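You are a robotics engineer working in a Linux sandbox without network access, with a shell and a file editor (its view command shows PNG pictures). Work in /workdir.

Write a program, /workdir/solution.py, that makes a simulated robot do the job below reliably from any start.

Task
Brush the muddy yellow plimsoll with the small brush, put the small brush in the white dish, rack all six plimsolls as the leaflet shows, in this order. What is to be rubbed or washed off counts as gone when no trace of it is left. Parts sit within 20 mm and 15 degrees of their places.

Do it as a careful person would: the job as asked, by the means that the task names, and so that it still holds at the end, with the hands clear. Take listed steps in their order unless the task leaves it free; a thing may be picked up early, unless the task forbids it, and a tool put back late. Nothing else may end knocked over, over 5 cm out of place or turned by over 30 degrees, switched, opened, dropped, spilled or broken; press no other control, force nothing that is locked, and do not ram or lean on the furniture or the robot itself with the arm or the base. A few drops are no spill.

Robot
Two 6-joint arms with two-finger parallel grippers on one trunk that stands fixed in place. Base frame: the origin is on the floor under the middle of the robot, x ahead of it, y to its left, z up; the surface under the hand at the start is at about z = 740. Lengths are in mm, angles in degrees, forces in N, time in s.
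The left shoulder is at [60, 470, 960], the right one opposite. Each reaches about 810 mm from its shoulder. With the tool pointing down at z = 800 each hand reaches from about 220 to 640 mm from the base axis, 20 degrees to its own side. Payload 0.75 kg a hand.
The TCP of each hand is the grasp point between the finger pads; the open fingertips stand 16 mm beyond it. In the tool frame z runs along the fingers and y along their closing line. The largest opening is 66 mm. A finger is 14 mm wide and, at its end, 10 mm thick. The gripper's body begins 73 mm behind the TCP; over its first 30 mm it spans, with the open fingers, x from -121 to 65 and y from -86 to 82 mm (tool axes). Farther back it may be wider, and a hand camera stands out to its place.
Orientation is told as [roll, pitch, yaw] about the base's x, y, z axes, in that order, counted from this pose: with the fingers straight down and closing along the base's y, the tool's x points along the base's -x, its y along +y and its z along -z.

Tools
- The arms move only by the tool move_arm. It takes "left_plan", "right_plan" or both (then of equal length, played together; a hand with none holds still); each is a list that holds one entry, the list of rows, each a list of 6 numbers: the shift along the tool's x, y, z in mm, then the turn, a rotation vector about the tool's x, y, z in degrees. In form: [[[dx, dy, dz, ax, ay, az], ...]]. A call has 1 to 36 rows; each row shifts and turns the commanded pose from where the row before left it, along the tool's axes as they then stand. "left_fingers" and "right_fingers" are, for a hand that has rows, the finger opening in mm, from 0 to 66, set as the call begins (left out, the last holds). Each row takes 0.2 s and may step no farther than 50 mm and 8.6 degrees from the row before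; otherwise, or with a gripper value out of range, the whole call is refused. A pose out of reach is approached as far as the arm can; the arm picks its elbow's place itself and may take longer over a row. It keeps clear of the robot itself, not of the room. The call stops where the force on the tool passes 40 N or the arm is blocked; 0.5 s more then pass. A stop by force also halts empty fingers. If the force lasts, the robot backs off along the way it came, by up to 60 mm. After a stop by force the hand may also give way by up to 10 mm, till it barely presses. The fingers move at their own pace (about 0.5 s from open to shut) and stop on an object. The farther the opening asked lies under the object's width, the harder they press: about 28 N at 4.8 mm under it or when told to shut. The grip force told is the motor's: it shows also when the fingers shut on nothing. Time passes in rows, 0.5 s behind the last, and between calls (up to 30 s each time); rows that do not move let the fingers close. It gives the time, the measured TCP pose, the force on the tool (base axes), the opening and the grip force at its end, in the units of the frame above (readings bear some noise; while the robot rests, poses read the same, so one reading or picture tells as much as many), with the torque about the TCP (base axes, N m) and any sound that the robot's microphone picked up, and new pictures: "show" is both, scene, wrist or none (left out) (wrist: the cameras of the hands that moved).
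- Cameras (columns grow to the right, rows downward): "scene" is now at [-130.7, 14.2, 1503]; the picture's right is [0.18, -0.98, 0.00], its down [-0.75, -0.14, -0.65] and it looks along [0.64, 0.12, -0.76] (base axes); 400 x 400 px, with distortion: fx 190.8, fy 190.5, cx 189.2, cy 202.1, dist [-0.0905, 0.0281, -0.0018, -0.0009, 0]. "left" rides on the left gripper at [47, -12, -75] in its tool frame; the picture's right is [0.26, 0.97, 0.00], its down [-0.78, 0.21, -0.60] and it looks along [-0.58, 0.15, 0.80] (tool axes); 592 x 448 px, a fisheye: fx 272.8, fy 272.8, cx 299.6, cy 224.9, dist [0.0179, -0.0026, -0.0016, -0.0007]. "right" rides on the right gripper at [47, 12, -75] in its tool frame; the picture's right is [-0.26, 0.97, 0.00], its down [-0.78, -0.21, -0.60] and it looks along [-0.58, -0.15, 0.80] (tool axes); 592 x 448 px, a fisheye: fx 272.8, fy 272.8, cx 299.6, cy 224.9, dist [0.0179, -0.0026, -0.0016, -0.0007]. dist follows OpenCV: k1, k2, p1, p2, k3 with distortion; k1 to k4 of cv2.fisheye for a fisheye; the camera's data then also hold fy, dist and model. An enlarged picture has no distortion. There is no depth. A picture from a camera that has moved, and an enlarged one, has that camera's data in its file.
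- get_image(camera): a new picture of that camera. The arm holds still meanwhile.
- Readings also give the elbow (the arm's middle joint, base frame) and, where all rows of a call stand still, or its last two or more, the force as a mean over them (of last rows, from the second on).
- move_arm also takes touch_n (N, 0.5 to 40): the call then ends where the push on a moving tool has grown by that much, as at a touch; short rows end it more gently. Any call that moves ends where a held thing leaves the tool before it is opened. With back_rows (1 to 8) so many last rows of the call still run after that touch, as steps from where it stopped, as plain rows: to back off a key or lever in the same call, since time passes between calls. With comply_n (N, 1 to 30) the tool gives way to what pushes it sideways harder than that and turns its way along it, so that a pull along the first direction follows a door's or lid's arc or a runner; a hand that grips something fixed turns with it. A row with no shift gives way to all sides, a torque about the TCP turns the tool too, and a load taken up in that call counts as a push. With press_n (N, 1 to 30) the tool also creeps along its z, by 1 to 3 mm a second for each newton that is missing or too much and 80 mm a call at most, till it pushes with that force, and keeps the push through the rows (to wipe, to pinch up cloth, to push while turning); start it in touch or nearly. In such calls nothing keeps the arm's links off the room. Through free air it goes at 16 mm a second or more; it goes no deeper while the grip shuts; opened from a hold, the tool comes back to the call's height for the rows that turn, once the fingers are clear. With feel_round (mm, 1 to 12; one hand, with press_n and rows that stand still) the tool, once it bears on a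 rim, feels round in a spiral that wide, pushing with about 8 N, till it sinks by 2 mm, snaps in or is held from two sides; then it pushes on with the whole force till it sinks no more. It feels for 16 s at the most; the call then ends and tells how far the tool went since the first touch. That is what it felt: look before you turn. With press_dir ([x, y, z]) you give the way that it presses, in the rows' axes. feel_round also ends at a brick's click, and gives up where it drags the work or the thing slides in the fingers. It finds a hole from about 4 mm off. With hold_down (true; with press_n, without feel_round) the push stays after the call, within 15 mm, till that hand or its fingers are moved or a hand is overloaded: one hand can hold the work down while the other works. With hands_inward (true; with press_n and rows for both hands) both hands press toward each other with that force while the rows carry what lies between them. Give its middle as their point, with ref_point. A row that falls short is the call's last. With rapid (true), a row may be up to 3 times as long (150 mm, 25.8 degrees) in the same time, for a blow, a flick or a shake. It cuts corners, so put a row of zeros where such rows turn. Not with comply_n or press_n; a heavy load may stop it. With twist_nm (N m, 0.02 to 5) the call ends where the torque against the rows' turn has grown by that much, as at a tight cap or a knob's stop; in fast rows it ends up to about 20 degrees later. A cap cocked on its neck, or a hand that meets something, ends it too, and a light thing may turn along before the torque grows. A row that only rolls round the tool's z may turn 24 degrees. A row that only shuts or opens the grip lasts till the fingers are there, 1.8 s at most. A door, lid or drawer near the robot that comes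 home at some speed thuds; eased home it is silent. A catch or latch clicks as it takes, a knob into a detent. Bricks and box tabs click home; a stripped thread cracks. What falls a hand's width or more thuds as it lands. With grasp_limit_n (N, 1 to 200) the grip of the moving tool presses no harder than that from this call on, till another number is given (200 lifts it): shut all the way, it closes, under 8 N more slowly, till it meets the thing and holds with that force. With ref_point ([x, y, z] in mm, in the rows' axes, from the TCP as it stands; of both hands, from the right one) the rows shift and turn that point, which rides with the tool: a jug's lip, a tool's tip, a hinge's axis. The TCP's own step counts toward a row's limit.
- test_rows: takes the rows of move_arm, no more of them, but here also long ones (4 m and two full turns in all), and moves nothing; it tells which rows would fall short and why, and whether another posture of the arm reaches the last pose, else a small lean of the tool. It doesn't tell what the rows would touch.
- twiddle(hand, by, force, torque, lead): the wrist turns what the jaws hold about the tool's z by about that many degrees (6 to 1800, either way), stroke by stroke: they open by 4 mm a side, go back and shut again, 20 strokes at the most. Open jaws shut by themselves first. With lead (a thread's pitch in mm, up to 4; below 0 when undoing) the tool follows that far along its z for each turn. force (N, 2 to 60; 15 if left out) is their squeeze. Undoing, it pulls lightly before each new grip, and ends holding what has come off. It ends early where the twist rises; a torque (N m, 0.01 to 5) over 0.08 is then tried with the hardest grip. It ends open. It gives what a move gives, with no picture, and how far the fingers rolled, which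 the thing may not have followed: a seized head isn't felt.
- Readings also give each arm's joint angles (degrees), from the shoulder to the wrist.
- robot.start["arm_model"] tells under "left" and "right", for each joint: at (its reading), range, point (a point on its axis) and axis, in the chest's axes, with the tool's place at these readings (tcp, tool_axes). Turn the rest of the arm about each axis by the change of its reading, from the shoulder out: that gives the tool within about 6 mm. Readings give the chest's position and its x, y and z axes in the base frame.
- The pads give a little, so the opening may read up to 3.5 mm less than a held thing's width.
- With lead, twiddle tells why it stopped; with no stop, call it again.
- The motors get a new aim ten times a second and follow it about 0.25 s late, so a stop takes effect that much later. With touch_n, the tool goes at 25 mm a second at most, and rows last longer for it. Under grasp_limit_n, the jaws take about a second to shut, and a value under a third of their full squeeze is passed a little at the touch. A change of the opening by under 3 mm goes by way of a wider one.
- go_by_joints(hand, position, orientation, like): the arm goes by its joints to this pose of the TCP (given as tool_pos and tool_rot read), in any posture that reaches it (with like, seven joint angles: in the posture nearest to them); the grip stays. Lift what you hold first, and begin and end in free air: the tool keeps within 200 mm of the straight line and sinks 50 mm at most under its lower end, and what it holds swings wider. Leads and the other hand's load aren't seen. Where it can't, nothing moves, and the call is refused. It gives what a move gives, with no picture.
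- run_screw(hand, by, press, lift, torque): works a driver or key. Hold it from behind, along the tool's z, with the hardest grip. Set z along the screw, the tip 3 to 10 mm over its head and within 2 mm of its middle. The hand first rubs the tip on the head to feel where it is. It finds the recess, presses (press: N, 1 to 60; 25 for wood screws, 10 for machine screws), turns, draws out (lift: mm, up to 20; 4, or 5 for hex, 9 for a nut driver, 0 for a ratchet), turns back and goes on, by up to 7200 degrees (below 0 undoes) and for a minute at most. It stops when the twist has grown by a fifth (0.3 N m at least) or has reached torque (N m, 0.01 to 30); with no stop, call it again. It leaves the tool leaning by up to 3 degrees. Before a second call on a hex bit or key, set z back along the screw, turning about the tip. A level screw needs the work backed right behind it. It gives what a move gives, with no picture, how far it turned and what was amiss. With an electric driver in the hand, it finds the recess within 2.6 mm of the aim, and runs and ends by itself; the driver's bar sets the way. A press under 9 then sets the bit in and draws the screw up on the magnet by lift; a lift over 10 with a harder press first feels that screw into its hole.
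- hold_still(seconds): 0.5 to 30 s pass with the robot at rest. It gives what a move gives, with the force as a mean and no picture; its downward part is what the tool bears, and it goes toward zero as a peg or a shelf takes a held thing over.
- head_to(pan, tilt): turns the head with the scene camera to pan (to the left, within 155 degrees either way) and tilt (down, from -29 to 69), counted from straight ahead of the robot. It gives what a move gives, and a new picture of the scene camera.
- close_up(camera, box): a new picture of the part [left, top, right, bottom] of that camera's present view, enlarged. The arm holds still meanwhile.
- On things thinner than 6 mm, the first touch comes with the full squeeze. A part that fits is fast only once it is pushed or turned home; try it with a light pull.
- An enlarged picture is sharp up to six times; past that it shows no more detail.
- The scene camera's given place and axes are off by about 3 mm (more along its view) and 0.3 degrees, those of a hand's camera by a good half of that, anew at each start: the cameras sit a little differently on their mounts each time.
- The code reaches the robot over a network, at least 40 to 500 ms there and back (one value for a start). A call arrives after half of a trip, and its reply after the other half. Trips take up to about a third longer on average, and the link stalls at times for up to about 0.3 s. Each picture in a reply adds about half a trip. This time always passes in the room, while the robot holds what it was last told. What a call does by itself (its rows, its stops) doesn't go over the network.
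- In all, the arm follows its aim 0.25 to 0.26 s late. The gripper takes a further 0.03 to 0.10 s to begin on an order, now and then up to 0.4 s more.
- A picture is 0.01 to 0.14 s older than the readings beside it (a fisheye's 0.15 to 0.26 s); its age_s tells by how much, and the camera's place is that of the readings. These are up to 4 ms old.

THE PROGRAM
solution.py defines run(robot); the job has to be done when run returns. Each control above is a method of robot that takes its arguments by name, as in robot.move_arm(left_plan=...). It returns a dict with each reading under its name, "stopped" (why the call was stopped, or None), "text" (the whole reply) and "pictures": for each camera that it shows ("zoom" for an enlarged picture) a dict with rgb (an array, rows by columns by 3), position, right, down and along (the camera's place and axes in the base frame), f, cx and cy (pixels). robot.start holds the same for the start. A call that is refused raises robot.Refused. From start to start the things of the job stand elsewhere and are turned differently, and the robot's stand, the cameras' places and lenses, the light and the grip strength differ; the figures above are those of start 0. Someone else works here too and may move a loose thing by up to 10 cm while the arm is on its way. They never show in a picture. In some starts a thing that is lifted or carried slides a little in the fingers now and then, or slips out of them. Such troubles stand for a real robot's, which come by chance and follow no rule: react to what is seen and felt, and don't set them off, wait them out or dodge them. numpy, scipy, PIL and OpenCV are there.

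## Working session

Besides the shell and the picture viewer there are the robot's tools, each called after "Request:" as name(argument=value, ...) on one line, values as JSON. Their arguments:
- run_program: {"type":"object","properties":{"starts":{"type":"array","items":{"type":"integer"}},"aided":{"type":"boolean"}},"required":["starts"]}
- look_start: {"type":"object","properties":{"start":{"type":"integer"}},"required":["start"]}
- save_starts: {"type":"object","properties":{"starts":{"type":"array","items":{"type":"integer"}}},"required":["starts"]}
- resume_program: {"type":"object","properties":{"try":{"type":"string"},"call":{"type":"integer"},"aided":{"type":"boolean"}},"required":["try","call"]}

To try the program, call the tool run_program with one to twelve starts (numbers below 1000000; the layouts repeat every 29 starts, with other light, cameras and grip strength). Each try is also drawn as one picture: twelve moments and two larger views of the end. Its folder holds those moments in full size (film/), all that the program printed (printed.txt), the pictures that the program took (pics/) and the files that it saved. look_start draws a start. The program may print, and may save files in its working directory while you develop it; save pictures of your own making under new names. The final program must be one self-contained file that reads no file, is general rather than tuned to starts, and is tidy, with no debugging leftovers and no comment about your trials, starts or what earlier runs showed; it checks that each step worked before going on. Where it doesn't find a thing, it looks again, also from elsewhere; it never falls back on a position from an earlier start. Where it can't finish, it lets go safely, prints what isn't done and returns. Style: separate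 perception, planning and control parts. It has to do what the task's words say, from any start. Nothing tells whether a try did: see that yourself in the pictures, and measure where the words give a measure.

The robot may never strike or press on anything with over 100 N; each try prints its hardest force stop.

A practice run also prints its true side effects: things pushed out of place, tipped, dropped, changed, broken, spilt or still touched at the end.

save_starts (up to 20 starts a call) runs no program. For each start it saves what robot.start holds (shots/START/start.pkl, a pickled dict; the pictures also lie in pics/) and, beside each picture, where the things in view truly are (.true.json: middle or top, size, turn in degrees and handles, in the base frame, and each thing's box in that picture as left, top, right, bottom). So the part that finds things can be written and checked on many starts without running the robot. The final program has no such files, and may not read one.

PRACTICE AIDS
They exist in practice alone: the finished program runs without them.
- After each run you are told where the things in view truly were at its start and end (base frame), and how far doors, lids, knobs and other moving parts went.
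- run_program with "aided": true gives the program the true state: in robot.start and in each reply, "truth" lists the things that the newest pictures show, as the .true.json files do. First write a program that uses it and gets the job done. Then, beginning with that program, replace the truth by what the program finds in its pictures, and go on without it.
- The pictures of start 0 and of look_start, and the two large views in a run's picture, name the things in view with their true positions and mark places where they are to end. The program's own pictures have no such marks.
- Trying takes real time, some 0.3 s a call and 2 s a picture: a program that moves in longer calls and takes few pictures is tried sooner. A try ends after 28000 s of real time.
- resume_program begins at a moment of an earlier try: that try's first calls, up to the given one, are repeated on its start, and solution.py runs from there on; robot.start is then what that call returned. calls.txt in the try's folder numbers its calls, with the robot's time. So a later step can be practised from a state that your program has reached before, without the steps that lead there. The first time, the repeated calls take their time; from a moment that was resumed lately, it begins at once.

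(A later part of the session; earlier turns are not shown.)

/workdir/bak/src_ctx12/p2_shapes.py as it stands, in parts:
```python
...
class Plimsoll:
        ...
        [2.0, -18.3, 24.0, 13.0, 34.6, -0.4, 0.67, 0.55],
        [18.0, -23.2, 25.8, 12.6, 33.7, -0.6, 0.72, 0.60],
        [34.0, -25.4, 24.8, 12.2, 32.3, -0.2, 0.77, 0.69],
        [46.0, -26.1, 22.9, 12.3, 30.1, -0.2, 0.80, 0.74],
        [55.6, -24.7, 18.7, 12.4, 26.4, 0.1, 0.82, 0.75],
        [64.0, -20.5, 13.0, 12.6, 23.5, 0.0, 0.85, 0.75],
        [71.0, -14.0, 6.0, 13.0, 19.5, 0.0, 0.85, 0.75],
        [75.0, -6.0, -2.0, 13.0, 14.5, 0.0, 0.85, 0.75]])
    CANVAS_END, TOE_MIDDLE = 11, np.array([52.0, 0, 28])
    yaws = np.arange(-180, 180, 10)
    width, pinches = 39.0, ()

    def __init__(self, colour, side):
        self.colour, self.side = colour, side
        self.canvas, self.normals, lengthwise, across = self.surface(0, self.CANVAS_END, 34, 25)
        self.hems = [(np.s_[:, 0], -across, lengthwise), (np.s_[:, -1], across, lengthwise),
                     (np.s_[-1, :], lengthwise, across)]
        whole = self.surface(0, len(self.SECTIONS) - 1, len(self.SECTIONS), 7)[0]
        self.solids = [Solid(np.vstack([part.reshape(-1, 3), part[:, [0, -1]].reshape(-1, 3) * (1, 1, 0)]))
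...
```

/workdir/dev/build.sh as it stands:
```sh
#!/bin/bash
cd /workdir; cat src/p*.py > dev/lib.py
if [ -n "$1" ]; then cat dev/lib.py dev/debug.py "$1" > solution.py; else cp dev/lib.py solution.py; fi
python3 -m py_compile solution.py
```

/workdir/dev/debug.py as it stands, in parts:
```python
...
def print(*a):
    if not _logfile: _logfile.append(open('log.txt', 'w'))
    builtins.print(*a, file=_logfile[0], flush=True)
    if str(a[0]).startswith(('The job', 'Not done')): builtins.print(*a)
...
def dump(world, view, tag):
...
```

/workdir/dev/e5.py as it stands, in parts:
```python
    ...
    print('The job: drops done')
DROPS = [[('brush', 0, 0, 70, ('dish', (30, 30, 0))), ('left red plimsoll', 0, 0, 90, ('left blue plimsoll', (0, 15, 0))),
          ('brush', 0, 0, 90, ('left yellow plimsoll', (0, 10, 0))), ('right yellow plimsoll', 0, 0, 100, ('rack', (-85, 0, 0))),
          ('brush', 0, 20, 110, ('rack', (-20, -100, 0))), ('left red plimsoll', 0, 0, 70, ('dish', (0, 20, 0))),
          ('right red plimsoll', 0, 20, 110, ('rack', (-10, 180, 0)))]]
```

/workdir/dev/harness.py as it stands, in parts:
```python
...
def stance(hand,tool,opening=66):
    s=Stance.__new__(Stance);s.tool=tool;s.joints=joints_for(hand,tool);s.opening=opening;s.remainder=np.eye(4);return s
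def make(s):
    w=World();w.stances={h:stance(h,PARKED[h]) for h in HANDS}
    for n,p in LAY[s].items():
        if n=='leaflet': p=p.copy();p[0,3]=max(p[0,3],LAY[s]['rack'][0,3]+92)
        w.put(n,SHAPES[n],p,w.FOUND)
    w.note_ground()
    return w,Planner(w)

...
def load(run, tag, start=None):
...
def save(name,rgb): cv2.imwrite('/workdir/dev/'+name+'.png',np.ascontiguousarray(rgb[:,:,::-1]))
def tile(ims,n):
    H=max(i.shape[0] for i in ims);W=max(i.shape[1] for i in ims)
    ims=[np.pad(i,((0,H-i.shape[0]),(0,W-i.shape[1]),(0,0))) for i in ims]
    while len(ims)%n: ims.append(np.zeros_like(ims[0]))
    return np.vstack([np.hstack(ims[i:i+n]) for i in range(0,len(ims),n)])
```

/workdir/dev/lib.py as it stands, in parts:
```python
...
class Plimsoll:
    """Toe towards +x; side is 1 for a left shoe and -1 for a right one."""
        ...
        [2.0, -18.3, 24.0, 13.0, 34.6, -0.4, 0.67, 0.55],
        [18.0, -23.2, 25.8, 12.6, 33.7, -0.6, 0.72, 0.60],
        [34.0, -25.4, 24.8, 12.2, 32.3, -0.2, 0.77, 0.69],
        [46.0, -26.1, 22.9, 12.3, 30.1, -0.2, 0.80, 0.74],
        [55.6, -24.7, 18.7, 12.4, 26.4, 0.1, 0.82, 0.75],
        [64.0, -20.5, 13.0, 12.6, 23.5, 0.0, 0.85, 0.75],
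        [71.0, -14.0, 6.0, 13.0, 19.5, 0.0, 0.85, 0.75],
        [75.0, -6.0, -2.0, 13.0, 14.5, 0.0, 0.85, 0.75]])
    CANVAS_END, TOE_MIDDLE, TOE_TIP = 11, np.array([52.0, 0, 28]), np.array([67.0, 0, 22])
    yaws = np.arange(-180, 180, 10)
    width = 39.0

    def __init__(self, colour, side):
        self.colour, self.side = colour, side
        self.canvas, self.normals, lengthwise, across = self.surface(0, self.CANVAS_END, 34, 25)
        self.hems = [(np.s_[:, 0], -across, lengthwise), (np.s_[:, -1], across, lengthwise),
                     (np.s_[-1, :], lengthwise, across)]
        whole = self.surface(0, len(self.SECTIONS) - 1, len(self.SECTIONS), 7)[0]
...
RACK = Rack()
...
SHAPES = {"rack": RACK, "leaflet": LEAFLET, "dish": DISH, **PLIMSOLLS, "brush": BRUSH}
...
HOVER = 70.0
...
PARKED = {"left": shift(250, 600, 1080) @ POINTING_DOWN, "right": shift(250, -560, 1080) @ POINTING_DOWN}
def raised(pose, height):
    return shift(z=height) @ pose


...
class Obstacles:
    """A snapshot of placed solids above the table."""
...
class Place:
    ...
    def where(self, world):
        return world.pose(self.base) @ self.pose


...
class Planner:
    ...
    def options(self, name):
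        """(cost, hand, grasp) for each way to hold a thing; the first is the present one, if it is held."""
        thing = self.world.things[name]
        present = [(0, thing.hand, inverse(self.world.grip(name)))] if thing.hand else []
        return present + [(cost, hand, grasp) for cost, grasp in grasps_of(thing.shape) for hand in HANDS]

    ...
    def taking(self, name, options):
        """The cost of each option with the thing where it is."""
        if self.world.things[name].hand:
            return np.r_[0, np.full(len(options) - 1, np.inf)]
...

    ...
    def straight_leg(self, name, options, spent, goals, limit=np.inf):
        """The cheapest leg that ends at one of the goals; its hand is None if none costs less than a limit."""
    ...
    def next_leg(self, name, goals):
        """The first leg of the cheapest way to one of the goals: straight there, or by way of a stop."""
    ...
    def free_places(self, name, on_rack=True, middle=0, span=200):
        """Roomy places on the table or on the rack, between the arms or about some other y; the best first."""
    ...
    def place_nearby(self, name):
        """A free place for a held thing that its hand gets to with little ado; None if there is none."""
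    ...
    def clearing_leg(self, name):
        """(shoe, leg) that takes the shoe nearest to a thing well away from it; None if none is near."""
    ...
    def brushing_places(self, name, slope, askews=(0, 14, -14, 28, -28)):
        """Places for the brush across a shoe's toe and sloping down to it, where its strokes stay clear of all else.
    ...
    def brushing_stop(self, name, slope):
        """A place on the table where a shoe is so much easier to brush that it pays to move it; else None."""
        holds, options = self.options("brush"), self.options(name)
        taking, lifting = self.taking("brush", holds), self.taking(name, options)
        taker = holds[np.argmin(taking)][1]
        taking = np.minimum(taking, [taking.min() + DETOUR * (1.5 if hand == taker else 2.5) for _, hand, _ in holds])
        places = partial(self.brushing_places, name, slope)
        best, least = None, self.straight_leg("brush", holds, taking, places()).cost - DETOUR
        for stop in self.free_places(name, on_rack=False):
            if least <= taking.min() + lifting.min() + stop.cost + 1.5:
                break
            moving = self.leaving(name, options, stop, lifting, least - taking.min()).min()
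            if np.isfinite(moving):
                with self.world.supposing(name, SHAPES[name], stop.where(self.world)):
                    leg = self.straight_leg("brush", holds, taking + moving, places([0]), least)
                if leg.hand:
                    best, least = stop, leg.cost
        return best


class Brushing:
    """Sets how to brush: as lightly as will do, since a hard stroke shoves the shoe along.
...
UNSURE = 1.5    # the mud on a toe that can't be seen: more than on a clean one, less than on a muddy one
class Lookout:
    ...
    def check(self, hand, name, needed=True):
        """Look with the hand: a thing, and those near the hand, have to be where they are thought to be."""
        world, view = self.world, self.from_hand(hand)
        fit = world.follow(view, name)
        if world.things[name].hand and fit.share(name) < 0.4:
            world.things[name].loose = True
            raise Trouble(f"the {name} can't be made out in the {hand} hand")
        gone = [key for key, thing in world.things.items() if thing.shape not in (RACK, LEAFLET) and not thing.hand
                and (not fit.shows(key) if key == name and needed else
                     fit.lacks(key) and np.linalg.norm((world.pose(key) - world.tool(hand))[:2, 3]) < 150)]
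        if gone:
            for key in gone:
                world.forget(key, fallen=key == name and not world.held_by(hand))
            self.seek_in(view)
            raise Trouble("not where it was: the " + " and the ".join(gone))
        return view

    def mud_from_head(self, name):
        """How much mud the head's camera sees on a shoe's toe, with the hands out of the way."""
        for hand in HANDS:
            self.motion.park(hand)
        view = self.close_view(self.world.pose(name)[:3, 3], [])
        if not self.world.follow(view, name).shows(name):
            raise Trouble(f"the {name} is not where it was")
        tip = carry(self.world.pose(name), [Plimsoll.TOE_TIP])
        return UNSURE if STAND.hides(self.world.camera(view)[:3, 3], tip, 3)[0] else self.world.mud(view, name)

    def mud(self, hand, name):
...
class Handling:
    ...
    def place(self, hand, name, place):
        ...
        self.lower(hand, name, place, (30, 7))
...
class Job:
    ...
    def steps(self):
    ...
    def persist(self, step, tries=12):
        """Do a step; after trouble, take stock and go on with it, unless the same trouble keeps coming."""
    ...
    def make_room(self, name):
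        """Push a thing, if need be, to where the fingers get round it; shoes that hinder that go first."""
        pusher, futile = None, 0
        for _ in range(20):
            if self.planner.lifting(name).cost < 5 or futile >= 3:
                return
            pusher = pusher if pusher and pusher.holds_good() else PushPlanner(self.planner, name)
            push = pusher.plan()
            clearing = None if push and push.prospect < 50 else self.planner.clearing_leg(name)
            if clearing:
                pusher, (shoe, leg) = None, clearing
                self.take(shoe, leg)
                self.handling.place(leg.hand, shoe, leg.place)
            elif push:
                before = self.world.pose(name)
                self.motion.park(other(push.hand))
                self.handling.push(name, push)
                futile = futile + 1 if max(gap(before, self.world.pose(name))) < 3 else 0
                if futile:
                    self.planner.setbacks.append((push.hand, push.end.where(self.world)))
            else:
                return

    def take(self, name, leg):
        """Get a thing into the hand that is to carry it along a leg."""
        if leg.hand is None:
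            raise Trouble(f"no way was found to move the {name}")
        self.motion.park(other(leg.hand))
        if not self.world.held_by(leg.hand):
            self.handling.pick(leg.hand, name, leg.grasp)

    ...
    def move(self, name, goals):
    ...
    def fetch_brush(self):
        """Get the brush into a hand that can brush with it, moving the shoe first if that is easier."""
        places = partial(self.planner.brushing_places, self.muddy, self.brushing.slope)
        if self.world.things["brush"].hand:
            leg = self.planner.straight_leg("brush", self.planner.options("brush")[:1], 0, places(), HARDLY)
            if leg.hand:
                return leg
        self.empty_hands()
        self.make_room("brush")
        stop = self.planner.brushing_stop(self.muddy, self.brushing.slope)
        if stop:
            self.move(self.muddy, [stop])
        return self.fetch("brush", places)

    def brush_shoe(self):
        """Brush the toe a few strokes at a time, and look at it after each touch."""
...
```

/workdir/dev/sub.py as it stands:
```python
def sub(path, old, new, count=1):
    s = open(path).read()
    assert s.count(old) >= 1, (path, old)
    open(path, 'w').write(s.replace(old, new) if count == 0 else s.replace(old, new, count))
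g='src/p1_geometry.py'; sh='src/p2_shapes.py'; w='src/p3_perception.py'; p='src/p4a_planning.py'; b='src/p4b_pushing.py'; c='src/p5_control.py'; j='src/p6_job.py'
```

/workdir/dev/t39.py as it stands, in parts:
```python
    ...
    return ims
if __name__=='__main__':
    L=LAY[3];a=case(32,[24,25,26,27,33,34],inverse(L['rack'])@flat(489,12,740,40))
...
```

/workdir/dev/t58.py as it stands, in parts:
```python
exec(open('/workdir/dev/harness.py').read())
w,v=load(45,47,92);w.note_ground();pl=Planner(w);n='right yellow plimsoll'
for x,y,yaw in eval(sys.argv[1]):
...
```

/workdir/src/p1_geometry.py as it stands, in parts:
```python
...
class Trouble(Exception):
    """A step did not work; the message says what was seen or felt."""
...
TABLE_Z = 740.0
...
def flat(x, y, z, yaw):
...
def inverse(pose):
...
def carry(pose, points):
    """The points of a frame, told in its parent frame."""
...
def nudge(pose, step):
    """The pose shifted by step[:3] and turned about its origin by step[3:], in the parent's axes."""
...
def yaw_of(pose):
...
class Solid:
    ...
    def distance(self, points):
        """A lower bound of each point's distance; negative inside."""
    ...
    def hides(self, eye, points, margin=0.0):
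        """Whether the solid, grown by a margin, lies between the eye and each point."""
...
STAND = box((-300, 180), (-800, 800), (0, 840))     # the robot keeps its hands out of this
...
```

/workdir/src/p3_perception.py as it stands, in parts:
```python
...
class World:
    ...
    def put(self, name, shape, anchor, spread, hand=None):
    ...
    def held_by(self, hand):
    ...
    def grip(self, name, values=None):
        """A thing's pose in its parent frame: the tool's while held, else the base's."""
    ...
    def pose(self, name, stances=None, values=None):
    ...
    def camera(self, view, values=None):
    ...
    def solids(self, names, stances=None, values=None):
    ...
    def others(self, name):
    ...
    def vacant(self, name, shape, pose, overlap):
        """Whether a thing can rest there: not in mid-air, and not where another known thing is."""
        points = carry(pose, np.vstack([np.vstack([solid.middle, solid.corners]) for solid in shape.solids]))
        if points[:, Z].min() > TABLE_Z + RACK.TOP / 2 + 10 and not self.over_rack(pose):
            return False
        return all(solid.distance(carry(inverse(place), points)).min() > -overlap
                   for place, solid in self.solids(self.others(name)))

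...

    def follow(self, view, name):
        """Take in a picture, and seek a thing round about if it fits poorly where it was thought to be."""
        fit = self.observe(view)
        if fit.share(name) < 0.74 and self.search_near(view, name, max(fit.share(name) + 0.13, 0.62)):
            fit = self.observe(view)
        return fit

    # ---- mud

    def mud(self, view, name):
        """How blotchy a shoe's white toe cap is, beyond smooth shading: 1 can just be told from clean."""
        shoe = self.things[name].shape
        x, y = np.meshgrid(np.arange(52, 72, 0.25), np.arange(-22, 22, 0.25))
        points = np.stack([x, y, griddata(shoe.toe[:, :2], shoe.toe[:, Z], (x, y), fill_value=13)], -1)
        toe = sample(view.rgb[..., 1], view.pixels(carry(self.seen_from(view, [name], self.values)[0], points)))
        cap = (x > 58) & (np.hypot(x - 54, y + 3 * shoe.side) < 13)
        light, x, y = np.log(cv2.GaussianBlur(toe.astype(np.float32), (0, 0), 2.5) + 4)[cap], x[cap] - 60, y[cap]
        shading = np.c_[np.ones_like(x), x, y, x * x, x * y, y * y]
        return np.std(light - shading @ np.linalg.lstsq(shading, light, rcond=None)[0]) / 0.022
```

View /workdir/runs/049_start178/film.png

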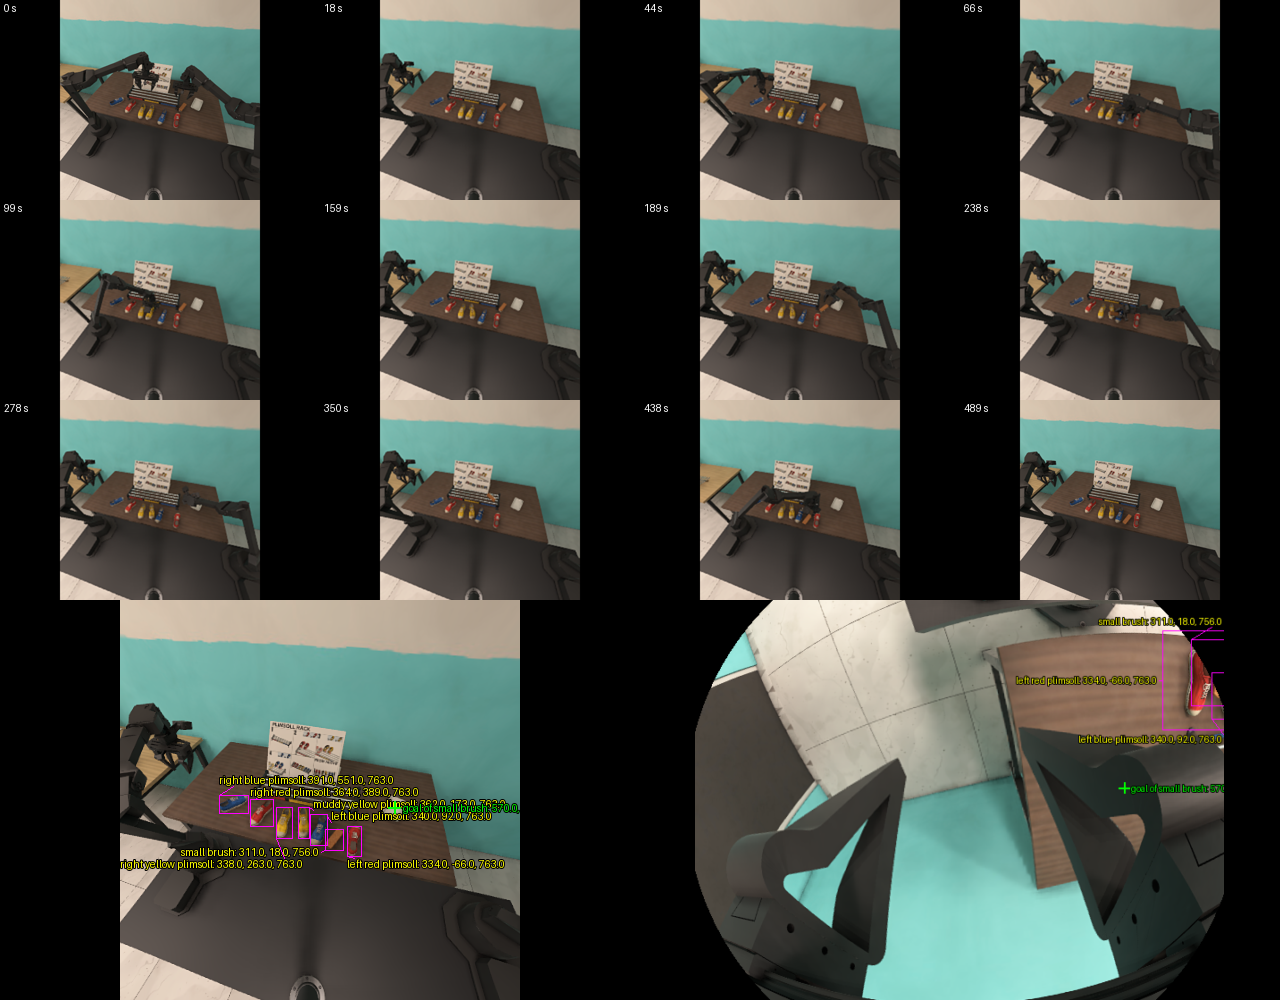

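View /workdir/runs/049_start179/film.png

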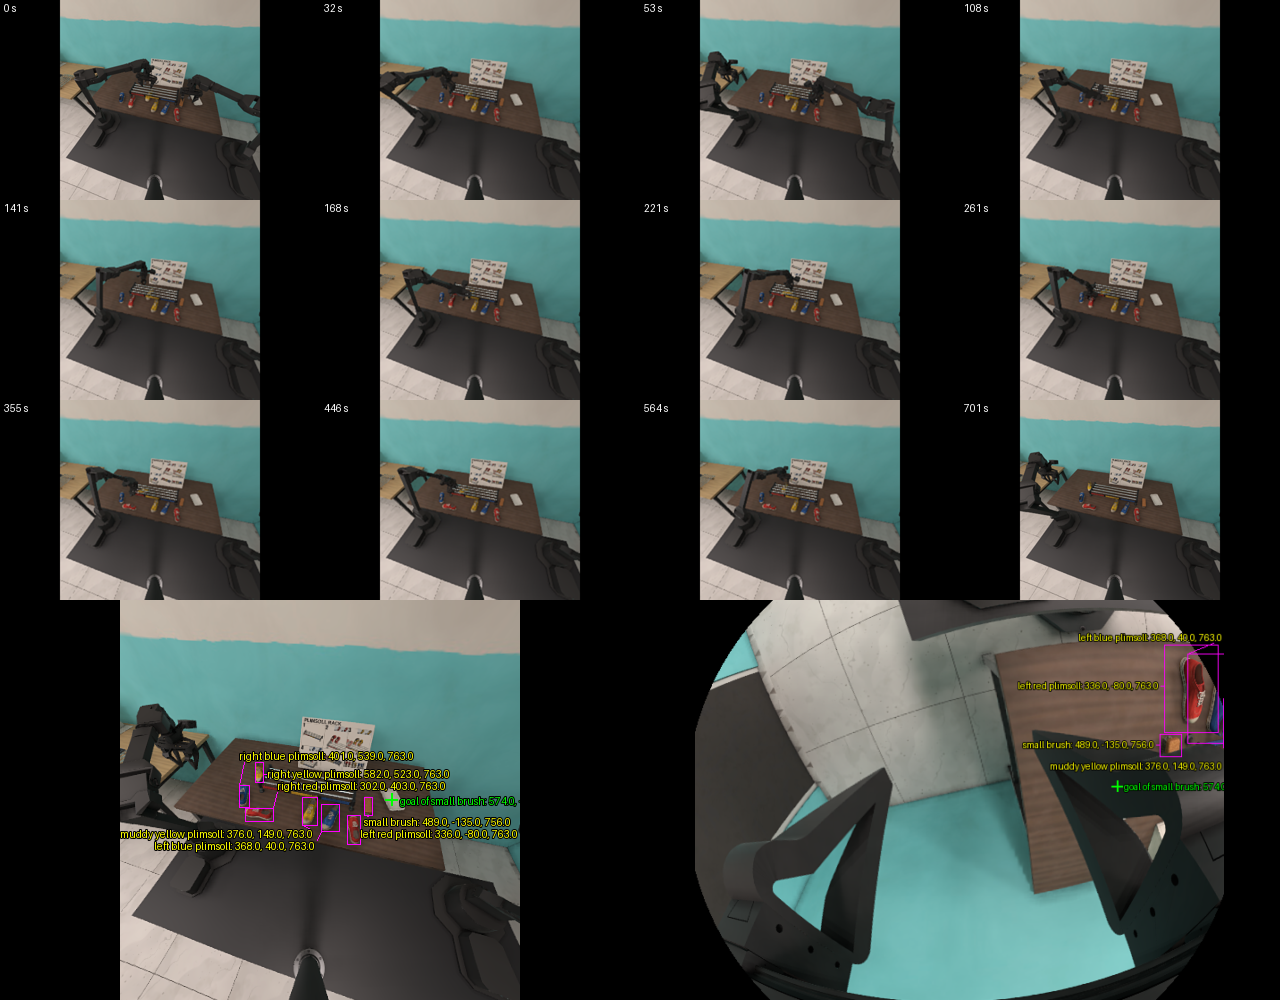

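```bash
cd /workdir; ls runs/049_start178 runs/049_start178/film; tail -75 runs/049_start178/calls.txt | cut -c1-170; ls runs/049_start178/pics | grep png | tail -50 | tr '\n' ' '
```

```text
runs/049_start178:
calls.txt
film
film.png
pics
printed.txt
solution.py

runs/049_start178/film:
00_0s.png
01_18s.png
02_44s.png
03_66s.png
04_99s.png
05_159s.png
06_189s.png
07_238s.png
08_278s.png
09_350s.png
10_438s.png
11_489s.png
106 305.5 s close_up
107 306.2 s close_up
108 306.9 s close_up
109 307.5 s close_up
110 308.2 s close_up
111 313.9 s move_arm
112 314.8 s move_arm
113 318.5 s move_arm
114 319.3 s move_arm
115 324.4 s move_arm
116 325.2 s move_arm
117 350.2 s move_arm
118 356.0 s move_arm
119 356.9 s move_arm
120 359.7 s move_arm
121 361.6 s move_arm
122 362.5 s move_arm
123 365.8 s move_arm
124 367.4 s move_arm
125 370.3 s move_arm
126 373.0 s move_arm
127 373.9 s move_arm
128 382.9 s move_arm
129 384.9 s move_arm
130 385.8 s move_arm
131 392.6 s move_arm
132 393.5 s move_arm
133 396.4 s move_arm
134 397.3 s move_arm
135 400.0 s move_arm
136 400.9 s move_arm
137 403.6 s move_arm
138 405.3 s move_arm
139 407.4 s move_arm
140 410.0 s move_arm
141 416.2 s move_arm
142 417.1 s move_arm
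143 424.3 s move_arm
144 425.2 s move_arm
145 428.1 s move_arm
146 428.9 s move_arm
147 431.5 s move_arm
148 433.4 s move_arm
149 435.7 s move_arm
150 438.4 s move_arm
151 439.2 s move_arm
152 447.1 s move_arm
153 447.2 s close_up
154 447.9 s close_up
155 448.6 s close_up
156 449.2 s close_up
157 450.0 s close_up
158 450.6 s close_up
159 451.4 s close_up
160 459.6 s close_up
161 460.2 s close_up
162 460.9 s close_up
163 461.6 s close_up
164 462.3 s close_up
165 463.0 s close_up
166 463.8 s close_up
167 472.3 s close_up
168 472.9 s close_up
169 473.6 s close_up
170 474.3 s close_up
171 475.0 s close_up
172 475.7 s close_up
173 476.4 s close_up
174 484.6 s close_up
175 485.2 s close_up
176 485.9 s close_up
177 486.6 s close_up
178 487.3 s close_up
179 487.9 s close_up
180 488.7 s close_up
130_right.png 132_zoom.png 133_zoom.png 134_zoom.png 135_zoom.png 136_zoom.png 137_zoom.png 138_zoom.png 141_left.png 143_left.png 145_left.png 149_right.png 152_right.png 158_right.png 161_right.png 164_left.png 166_left.png 168_left.png 175_left.png 177_left.png 179_left.png 185_left.png 187_zoom.png 188_zoom.png 189_zoom.png 190_zoom.png 191_zoom.png 192_zoom.png 193_zoom.png 194_zoom.png 195_zoom.png 196_zoom.png 197_zoom.png 199_zoom.png 200_zoom.png 201_zoom.png 202_zoom.png 203_zoom.png 204_zoom.png 205_zoom.png 206_zoom.png 207_zoom.png 208_zoom.png 209_zoom.png 210_zoom.png 211_zoom.png 212_zoom.png 214_zoom.png 215_zoom.png 216_zoom.png 
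```

```bash
cd /workdir && cat > dev/t59.py <<'E'
exec(open('/workdir/dev/harness.py').read())
ENDS={178:(4,{'brush':(311,18,157),'left yellow plimsoll':(362,173,-162),'left blue plimsoll':(340,92,177)}),
      179:(5,{'brush':(489,-135,4),'right red plimsoll':(302,403,90),'right yellow plimsoll':(582,523,-156)})}
def state(s,rng=None,sd=0):
    lay,ch=ENDS[s];w,pl=make(lay)
    for n,(x,y,yaw) in ch.items(): w.put(n,SHAPES[n],flat(x,y,TABLE_Z,yaw),w.FOUND)
    if rng is not None:
        for n in list(w.things): w.put(n,SHAPES[n],nudge(w.pose(n),rng.normal(size=6)*(sd,sd,0,0,0,sd/2*(n!='rack'))),w.FOUND)
    return w,pl
if __name__=='__main__':
  n='left yellow plimsoll'
  for s in (178,179):
    for k in range(3):
        w,pl=state(s,np.random.default_rng(k),1.5*(k>0));t0=time.time()
        print(s,'ground',w.ground.corners.min(0),w.ground.corners.max(0))
        holds=pl.options('brush')
        print('  taking brush',pl.taking('brush',holds).min().round(1),'taking shoe',pl.taking(n,pl.options(n)).min().round(1))
        for slope in (12,16,19):
            P=pl.brushing_places(n,slope);print('  slope',slope,len(P),'places; easiest',round(pl.straight_leg('brush',holds,0,P).cost,1))
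        F=pl.free_places(n,on_rack=False);print('  free',len(F),[(f.where(w)[:2,3].round(),round(yaw_of(f.where(w)))) for f in F[:8]])
        st=pl.brushing_stop(n,12);print('  stop',st and (st.where(w)[:2,3],yaw_of(st.where(w))),round(time.time()-t0))
E
OMP_NUM_THREADS=1 python3 dev/t59.py
```

```text
178 ground [ 253.  -295.5    0. ] [ 859.6  603.  1480. ]
  taking brush 0.3 taking shoe 0.0
  slope 12 0 places; easiest inf
  slope 16 0 places; easiest inf
  slope 19 0 places; easiest inf
  free 223 [(array([ 500., -125.]), -180), (array([ 500., -125.]), 0), (array([ 525., -125.]), -180), (array([ 525., -125.]), 0), (array([ 550., -125.]), -180), (array([ 550., -125.]), 0), (array([ 575., -125.]), -180), (array([ 575., -125.]), 0)]
  stop None 6
178 ground [ 253.  -295.5    0. ] [ 859.6  603.  1480. ]
  taking brush 0.2 taking shoe 0.0
  slope 12 0 places; easiest inf
  slope 16 0 places; easiest inf
  slope 19 0 places; easiest inf
  free 224 [(array([ 500., -125.]), -180), (array([ 500., -125.]), 0), (array([ 525., -125.]), -180), (array([ 525., -125.]), 0), (array([ 550., -125.]), -180), (array([ 550., -125.]), 0), (array([ 575., -125.]), -180), (array([ 575., -125.]), 0)]
  stop None 6
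178 ground [ 253.  -295.5    0. ] [ 859.6  603.  1480. ]
  taking brush 0.2 taking shoe 0.0
  slope 12 0 places; easiest inf
  slope 16 0 places; easiest inf
  slope 19 0 places; easiest inf
  free 230 [(array([ 500., -125.]), -180), (array([ 500., -125.]), 0), (array([ 525., -125.]), -180), (array([ 525., -125.]), 0), (array([ 550., -125.]), -180), (array([ 550., -125.]), 0), (array([ 575., -125.]), -180), (array([ 575., -125.]), 0)]
  stop None 5
179 ground [ 263.3 -335.2    0. ] [ 954.3  582.  1480. ]
  taking brush 0.0 taking shoe 0.0
  slope 12 34 places; easiest 0.0
  slope 16 34 places; easiest 0.1
  slope 19 34 places; easiest 0.1
  free 206 [(array([350., 125.]), 0), (array([350., 125.]), 158), (array([350., 125.]), -23), (array([350., 150.]), -180), (array([350., 150.]), -158), (array([350., 150.]), -45), (array([350., 150.]), -23), (array([350., 150.]), 0)]
  stop None 5
179 ground [ 263.3 -335.2    0. ] [ 954.3  582.  1480. ]
  taking brush 0.0 taking shoe 0.0
  slope 12 32 places; easiest 0.0
  slope 16 32 places; easiest 0.1
  slope 19 32 places; easiest 0.1
  free 201 [(array([350., 125.]), 0), (array([350., 125.]), 158), (array([350., 150.]), -180), (array([350., 150.]), -158), (array([350., 150.]), -45), (array([350., 150.]), -23), (array([350., 150.]), 0), (array([350., 150.]), 23)]
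  stop None 5
179 ground [ 263.3 -335.2    0. ] [ 954.3  582.  1480. ]
  taking brush 0.0 taking shoe 0.0
  slope 12 32 places; easiest 0.0
  slope 16 32 places; easiest 0.1
  slope 19 32 places; easiest 0.1
  free 208 [(array([350., 125.]), 0), (array([350., 125.]), 158), (array([350., 125.]), -23), (array([350., 150.]), -180), (array([350., 150.]), -158), (array([350., 150.]), -45), (array([350., 150.]), -23), (array([350., 150.]), 0)]
  stop None 5
```

```bash
cd /workdir && cat > dev/t60.py <<'E'
src=open('/workdir/dev/t59.py').read();exec(src[:src.index("if __name__")])
for n in ('left yellow plimsoll','right yellow plimsoll'):
    w,pl=state(179);t0=time.time();holds=pl.options('brush')
    P=pl.brushing_places(n,12);print(n,len(P),'easiest',pl.straight_leg('brush',holds,0,P).cost)
    st=pl.brushing_stop(n,12);print('  stop',st and (st.where(w)[:2,3],yaw_of(st.where(w))),round(time.time()-t0))
    l=pl.next_leg('brush',P);print(l.hand,l.cost,l.final,l.place and l.place.where(w)[:3,3],round(time.time()-t0))
E
OMP_NUM_THREADS=1 python3 dev/t60.py; tail -62 runs/049_start179/calls.txt | tr '\n' ';'; ls runs/049_start179/pics | grep png | tail -60 | tr '\n' ' '; grep -l "get_image\|resume" dev/*.py
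```

```text
left yellow plimsoll 34 easiest 0.0
  stop None 3
right 2.950906714385772 True [323.8 150.8 768.9] 3
right yellow plimsoll 0 easiest inf
  stop None 2
None inf True None 4
179 567.9 s move_arm;180 570.3 s move_arm;181 571.9 s move_arm;182 581.6 s move_arm;183 583.1 s move_arm;184 585.9 s move_arm;185 586.7 s move_arm;186 593.0 s move_arm;187 593.7 s move_arm;188 597.0 s move_arm;189 597.7 s move_arm;190 600.8 s move_arm;191 602.6 s move_arm;192 604.1 s move_arm;193 607.0 s move_arm;194 607.8 s move_arm;195 612.5 s move_arm;196 612.6 s close_up;197 613.0 s close_up;198 613.6 s close_up;199 614.1 s close_up;200 614.5 s close_up;201 615.1 s close_up;202 615.6 s close_up;203 616.2 s close_up;204 616.7 s close_up;205 617.2 s close_up;206 652.2 s move_arm;207 652.9 s move_arm;208 655.4 s move_arm;209 656.1 s move_arm;210 660.8 s move_arm;211 663.7 s move_arm;212 665.9 s move_arm;213 668.6 s move_arm;214 670.2 s move_arm;215 671.0 s move_arm;216 680.7 s move_arm;217 680.7 s close_up;218 681.2 s close_up;219 681.7 s close_up;220 682.2 s close_up;221 682.7 s close_up;222 683.2 s close_up;223 683.7 s close_up;224 684.2 s close_up;225 689.1 s close_up;226 689.6 s close_up;227 690.2 s close_up;228 690.6 s close_up;229 691.1 s close_up;230 691.6 s close_up;231 692.1 s close_up;232 692.6 s close_up;233 697.3 s close_up;234 697.8 s close_up;235 698.3 s close_up;236 698.8 s close_up;237 699.3 s close_up;238 699.8 s close_up;239 700.3 s close_up;240 700.8 s close_up;152_left.png 154_left.png 160_left.png 163_left.png 165_left.png 167_left.png 174_left.png 176_left.png 179_left.png 181_left.png 187_left.png 190_left.png 192_left.png 198_left.png 201_left.png 203_left.png 210_left.png 213_left.png 215_left.png 221_left.png 223_left.png 226_left.png 231_left.png 233_zoom.png 234_zoom.png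 235_zoom.png 236_zoom.png 237_zoom.png 238_zoom.png 239_zoom.png 240_zoom.png 241_zoom.png 242_zoom.png 245_right.png 247_right.png 253_right.png 255_zoom.png 256_zoom.png 257_zoom.png 258_zoom.png 259_zoom.png 260_zoom.png 261_zoom.png 262_zoom.png 263_zoom.png 265_zoom.png 266_zoom.png 267_zoom.png 268_zoom.png 269_zoom.png 270_zoom.png 271_zoom.png 272_zoom.png 273_zoom.png 274_zoom.png 275_zoom.png 276_zoom.png 277_zoom.png 278_zoom.png 279_zoom.png dev/e2.py
```

```bash
cd /workdir && python3 - <<'E'
import cv2,numpy as np,json
d='runs/049_start179/pics/'
ims=[]
for k in range(233,243):
    im=cv2.imread(d+f'{k}_zoom.png');im=cv2.resize(im,(380,380));cv2.putText(im,str(k),(4,16),0,.5,(0,255,0));ims.append(im)
ims+= [ims[0]*0]*2
cv2.imwrite('dev/m2.png',np.vstack([np.hstack(ims[i:i+4]) for i in (0,4,8)]))
E
cat dev/e2.py
```

```text
def resumed(robot):
    robot = Spy(robot)
    r = robot.move_arm(left_plan=[[STILL]], right_plan=[[STILL]], show='both')
    robot.start = r
    return robot
def run(robot):
    robot = resumed(robot); job = Job(robot)
    for n in TIPPED: job.world.last_seen[n] = np.array([350., 0, 740])
    job.brushing.clean_looks = 2
    job.persist(job.take_stock, 4)
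```

View /workdir/dev/m2.png

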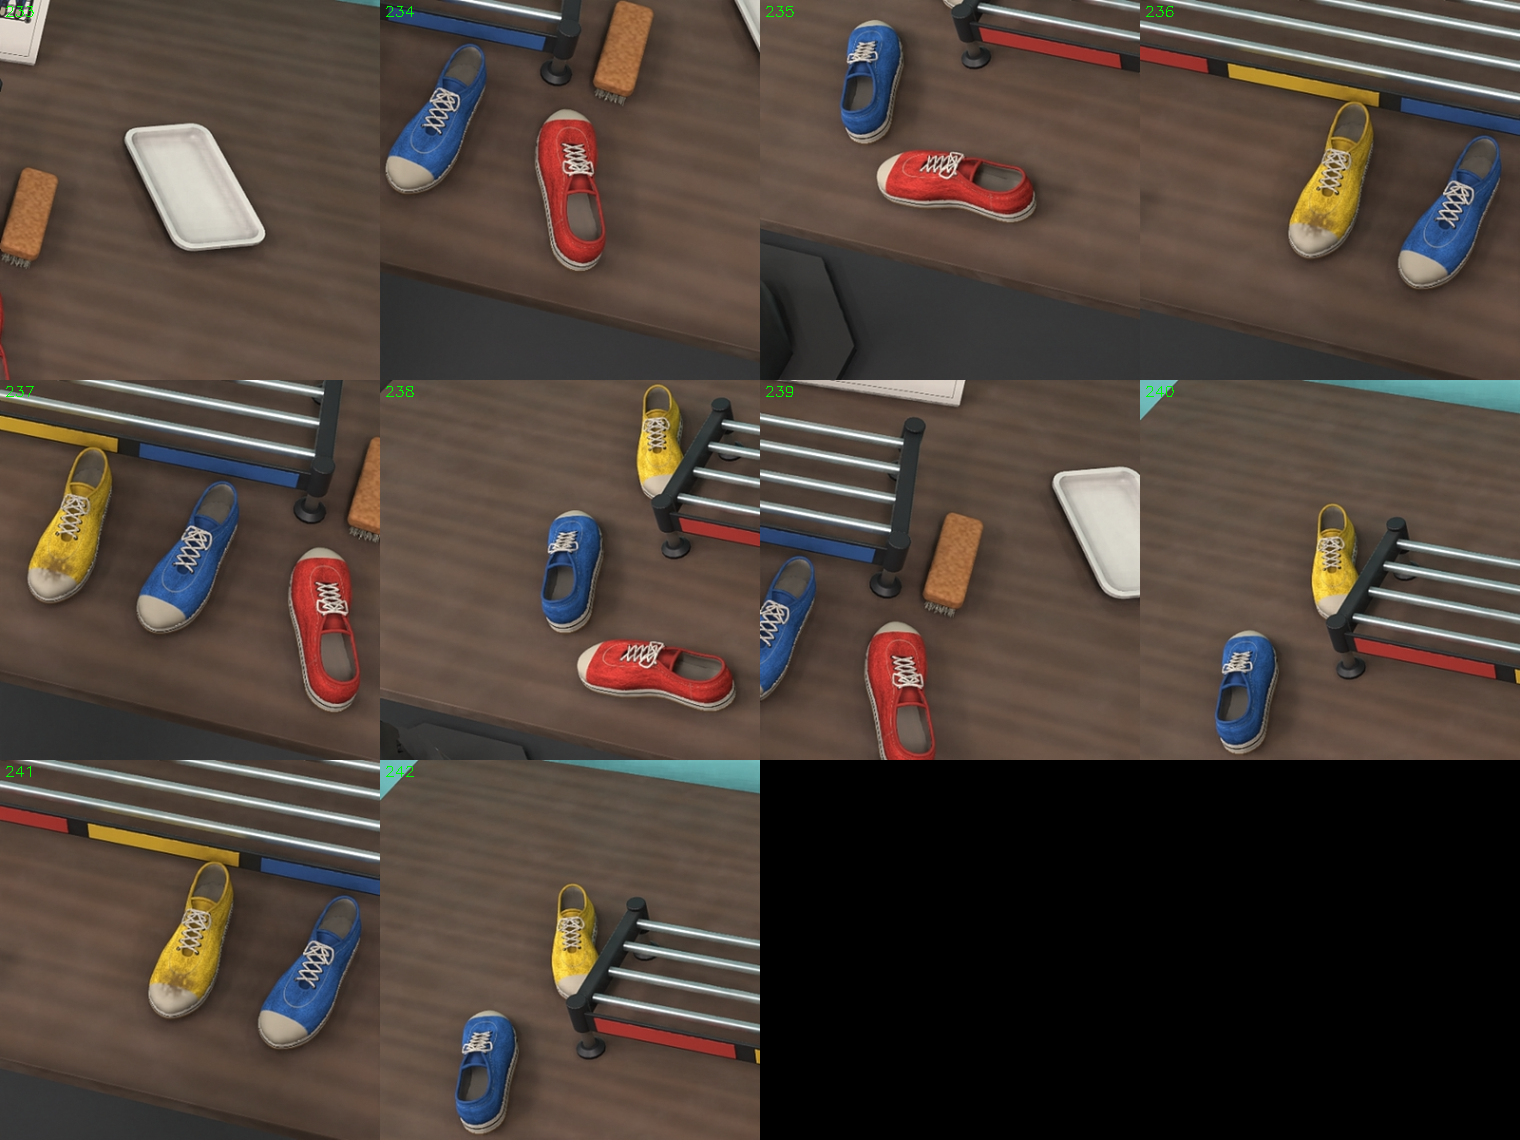

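```bash
cd /workdir && grep -n "TOE_TIP" src/*.py; python3 - <<'E'
exec(open('dev/sub.py').read())
sub(c,'''        tip = carry(self.world.pose(name), [Plimsoll.TOE_TIP])
        return UNSURE if STAND.hides(self.world.camera(view)[:3, 3], tip, 3)[0] else self.world.mud(view, name)
''','''        return self.world.mud(view, name) if self.world.toe_in_sight(view, name) else UNSURE
''')
sub(w,'''    # ---- mud

''','''    # ---- mud

    def toe_in_sight(self, view, name):
        """Whether nothing comes between the camera and a shoe's toe cap, where it could pass for mud."""
        eye, cap = self.camera(view)[:3, 3], carry(self.pose(name), Plimsoll.TOE_CAP)
        return not any(solid.hides(carry(inverse(pose), eye), carry(inverse(pose), cap), 3).any()
                       for pose, solid in self.solids(self.others(name)) + [(np.eye(4), STAND)])

''')
sub(sh,'''    CANVAS_END, TOE_MIDDLE, TOE_TIP = 11, np.array([52.0, 0, 28]), np.array([67.0, 0, 22])
''','''    CANVAS_END, TOE_MIDDLE = 11, np.array([52.0, 0, 28])
    TOE_CAP = np.array([(67, 0, 22), (63, 9, 22), (63, -9, 22), (58, 14, 22), (58, 0, 25), (58, -14, 22)], float)
''')
sub(p,'''        for stop in self.free_places(name, on_rack=False):
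            if least <= taking.min()''','''        for stop in self.free_places(name, on_rack=False, span=200 if np.isfinite(least) else 600):
            if least <= taking.min()''')
sub(j,'''            clearing = None if push and push.prospect < 50 else self.planner.clearing_leg(name)
            if clearing:
                pusher, (shoe, leg) = None, clearing
                self.take(shoe, leg)
                self.handling.place(leg.hand, shoe, leg.place)
            elif push:
''','''            if not (push and push.prospect < 50) and self.clear_beside(name):
                pusher = None
            elif push:
''')
sub(j,'''    def take(self, name, leg):
''','''    def clear_beside(self, name):
        """Move the shoe nearest to a thing away from it; tells if there was one."""
        clearing = self.planner.clearing_leg(name)
        if clearing:
            shoe, leg = clearing
            self.take(shoe, leg)
            self.handling.place(leg.hand, shoe, leg.place)
        return bool(clearing)

    def take(self, name, leg):
''')
sub(j,'''        if stop:
            self.move(self.muddy, [stop])
        return''','''        if stop:
            self.move(self.muddy, [stop])
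        elif self.planner.straight_leg("brush", self.planner.options("brush"), 0, places()).hand is None:
            self.clear_beside(self.muddy)
        return''')
E
./dev/build.sh dev/e0.py; OMP_NUM_THREADS=1 python3 dev/t59.py 2>&1 | grep -E "^17|stop"
cat > dev/t61.py <<'E'
# planner-level Monte Carlo of the job: t61.py FIRST LAST [steps]
exec(open('/workdir/dev/harness.py').read())
import types,builtins
LOG=[]
def print(*a): LOG.append(' '.join(map(str,a)))
def desc(p): return f"({p[0,3]:.0f},{p[1,3]:.0f},{p[2,3]-740:.0f},{yaw_of(p):.0f})"
def short(n): return ''.join(x[0] for x in n.split()) if ' ' in n else n
def displace(w,n,rng,far=100,turned=25,gapmin=1):
    pose=w.pose(n);ob=Obstacles(w.solids([k for k in w.things if k!=n]))
    for _ in range(60):
        r,a=rng.uniform(.4,1)*far,rng.uniform(0,7)
        q=nudge(pose,np.array([r*np.cos(a),r*np.sin(a),0,0,0,rng.uniform(-turned,turned)]))
        pts=carry(q,SHAPES[n].skin)
        if ob.distance(q,SHAPES[n].skin)>gapmin and pts[:,0].min()>205 and pose[2,3]<750 and RACK.cage.distance(carry(inverse(w.pose('rack')),pts)).min()>(-1 if n!='brush' else -60):
            w.put(n,SHAPES[n],q,w.FOUND);print('MOVED',short(n),desc(q));return True
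    return False
class H:
    def __init__(s,w,pl,rng): s.w,s.pl,s.rng,s.left=w,pl,rng,3
    def meddle(s,n,p=.4):
        if s.left and s.rng.random()<p and displace(s.w,n,s.rng):
            s.left-=1;raise Trouble('not where it was: the '+n)
    def pick(s,hand,n,grasp):
        s.meddle(n);w=s.w
        w.stances[hand]=stance(hand,raised(w.pose(n)@grasp,HOVER));w.put(n,SHAPES[n],inverse(grasp),w.IN_HAND,hand);print('pick',hand,short(n))
    def tool_for(s,n,place): return place.where(s.w)@inverse(s.w.grip(n))
    def place(s,hand,n,place):
        w=s.w;w.put(n,SHAPES[n],nudge(place.where(w),s.rng.normal(size=6)*(1.5,1.5,0,0,0,1)),w.FOUND);w.stances[hand]=stance(hand,PARKED[hand]);print('place',short(n),desc(w.pose(n)))
    def push(s,n,push):
        s.w.put(n,SHAPES[n],push.outcome.where(s.w),s.w.FOUND);print('push',short(n),desc(s.w.pose(n)))
    def scrub(s,hand,place,depth):
        s.w.stances[hand]=stance(hand,raised(s.tool_for('brush',place),40));print('scrub',hand)
        s.meddle(place.base,.15);displace(s.w,place.base,s.rng,8,6,-1)
    def set_aside(s,hand):
        n=s.w.held_by(hand)
        if n:
            place=s.pl.place_nearby(n)
            if not place: raise Trouble('NO PLACE NEARBY')
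            s.place(hand,n,place)
    def withdraw(s,hand): pass
def job_for(seed):
    rng=np.random.default_rng(seed);w,pl=make(seed%29)
    if seed%29==5: w.put('right yellow plimsoll',SHAPES['right yellow plimsoll'],flat(580,530,740,-158),w.FOUND)
    J=Job.__new__(Job);J.robot=types.SimpleNamespace(Refused=KeyError);J.world,J.planner=w,pl
    J.motion=types.SimpleNamespace(park=lambda h:None,travel=lambda h,t:None);muds=iter([3,2,1.4,.3]+[.3]*99)
    J.lookout=types.SimpleNamespace(mud=lambda h,n:next(muds));J.handling=H(w,pl,rng);J.find_all=lambda:None
    J.muddy,J.brushing='left yellow plimsoll',Brushing()
    return J
if __name__=='__main__':
  for seed in range(int(sys.argv[1]),int(sys.argv[2])):
    LOG.clear();t0=time.time();J=job_for(seed);ok=True
    for title,step in J.steps()[:int(sys.argv[3]) if sys.argv[3:] else None]:
        if not J.persist(step): ok=False;break
    builtins.print(seed,'ok' if ok else 'FAIL '+title,f'{time.time()-t0:.0f}s picks',sum(l.startswith('pick') for l in LOG),'pushes',sum(l.startswith('push') for l in LOG),[l for l in LOG if l.startswith('trouble') and 'not where' not in l],flush=True)
    if not ok:
        builtins.print('    '+'\n    '.join(LOG),flush=True)
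        pickle.dump({n:J.world.pose(n) for n in J.world.things},open(f'/workdir/dev/fail{seed}.pkl','wb'))
E
(OMP_NUM_THREADS=1 timeout 500 python3 dev/t61.py 0 200 3 > /tmp/a.txt 2>&1 &  OMP_NUM_THREADS=1 timeout 500 python3 dev/t61.py 217 400 3 > /tmp/b.txt 2>&1; wait); cat /tmp/a.txt /tmp/b.txt
```

```text
src/p2_shapes.py:51:    CANVAS_END, TOE_MIDDLE, TOE_TIP = 11, np.array([52.0, 0, 28]), np.array([67.0, 0, 22])
src/p5_control.py:279:        tip = carry(self.world.pose(name), [Plimsoll.TOE_TIP])
178 ground [ 253.  -295.5    0. ] [ 859.6  603.  1480. ]
  stop (array([550., 550.]), np.float64(-180.0)) 8
178 ground [ 253.  -295.5    0. ] [ 859.6  603.  1480. ]
  stop (array([550., 550.]), np.float64(-180.0)) 8
178 ground [ 253.  -295.5    0. ] [ 859.6  603.  1480. ]
  stop (array([550., 550.]), np.float64(-180.0)) 8
179 ground [ 263.3 -335.2    0. ] [ 954.3  582.  1480. ]
  stop None 5
179 ground [ 263.3 -335.2    0. ] [ 954.3  582.  1480. ]
  stop None 5
179 ground [ 263.3 -335.2    0. ] [ 954.3  582.  1480. ]
  stop None 5
0 ok 114s picks 2 pushes 2 []
1 ok 13s picks 3 pushes 0 []
2 ok 91s picks 2 pushes 1 []
3 ok 150s picks 2 pushes 3 []
4 ok 18s picks 2 pushes 0 []
5 ok 65s picks 2 pushes 1 []
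217 ok 4s picks 1 pushes 0 []
218 ok 72s picks 2 pushes 1 []
219 FAIL brush the muddy plimsoll 104s picks 1 pushes 1 ['trouble: no way was found to move the brush', 'trouble: no way was found to move the brush', 'trouble: no way was found to move the brush', 'trouble: no way was found to move the brush']
    push brush (576,-119,0,40)
    pick right brush
    scrub right
    MOVED lyp (375,170,0,179)
    scrub right
    MOVED lyp (334,172,0,-160)
    trouble: not where it was: the left yellow plimsoll
    scrub right
    MOVED lyp (332,165,0,-155)
    scrub right
    MOVED lyp (334,162,0,-158)
    scrub right
    MOVED lyp (381,227,0,-138)
    trouble: not where it was: the left yellow plimsoll
    place brush (374,119,0,46)
    trouble: no way was found to move the brush
    trouble: no way was found to move the brush
    trouble: no way was found to move the brush
    trouble: no way was found to move the brush
220 ok 129s picks 2 pushes 2 []
221 ok 63s picks 2 pushes 1 []
222 FAIL brush the muddy plimsoll 51s picks 0 pushes 0 ['trouble: no way was found to move the brush', 'trouble: no way was found to move the brush', 'trouble: no way was found to move the brush', 'trouble: no way was found to move the brush']
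    MOVED lyp (309,152,0,-171)
    trouble: not where it was: the left yellow plimsoll
    trouble: no way was found to move the brush
    trouble: no way was found to move the brush
    trouble: no way was found to move the brush
    trouble: no way was found to move the brush
223 ok 58s picks 2 pushes 1 []
224 ok 14s picks 3 pushes 0 []
225 ok 4s picks 2 pushes 0 []
```

```bash
cd /workdir && cat > dev/t62.py <<'E'
src=open('/workdir/dev/t61.py').read();exec(src[:src.index("if __name__")]);print=builtins.print
def failed(seed):
    J=job_for(seed)
    for n,p in pickle.load(open(f'/workdir/dev/fail{seed}.pkl','rb')).items(): J.world.put(n,SHAPES[n],p,J.world.FOUND)
    return J
def plan_view(w):
    im=np.full((1150,760,3),255,np.uint8)
    P=lambda q:np.c_[q[:,0]-150,700-q[:,1]].astype(np.int32)
    cv2.rectangle(im,*map(tuple,P(np.array([w.ground.corners.min(0),w.ground.corners.max(0)]))),(200,200,200))
    for n in w.things:
        col={'r':(220,0,0),'y':(200,170,0),'b':(0,0,220)}.get(n.split()[1][0] if ' ' in n else '',(90,90,90))
        for pose,s in w.solids([n]): cv2.polylines(im,[cv2.convexHull(P(carry(pose,s.corners)))],True,col,2)
    return cv2.resize(im,None,fx=.6,fy=.6,interpolation=cv2.INTER_AREA)
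if __name__=='__main__':
  ims=[]
  for seed in map(int,sys.argv[1:]):
    J=failed(seed);w,pl=J.world,J.planner;n=J.muddy;holds=pl.options('brush');ims.append(plan_view(w))
    print(seed,'taking brush',pl.taking('brush',holds).min(),'shoe',pl.taking(n,pl.options(n)).min())
    for slope in (12,16,19):
        P=pl.brushing_places(n,slope);print(' places',len(P),pl.straight_leg('brush',holds,0,P).cost)
    t0=time.time();st=pl.brushing_stop(n,12);print(' stop',st and desc(st.where(w)),round(time.time()-t0))
    print(' clearing',pl.clearing_leg(n))
    print(' next',pl.next_leg('brush',pl.brushing_places(n,12)))
  save('m2',tile(ims,len(ims)))
E
OMP_NUM_THREADS=1 python3 dev/t62.py 219 222
```

```text
219 taking brush 0.0 shoe inf
 places 0 inf
 places 0 inf
 places 0 inf
 stop None 4
 clearing None
 next Leg(hand=None, grasp=None, place=None, cost=inf, final=True)
222 taking brush 4.673229793880554 shoe inf
 places 0 inf
 places 0 inf
 places 0 inf
 stop None 5
 clearing None
 next Leg(hand=None, grasp=None, place=None, cost=inf, final=True)
```

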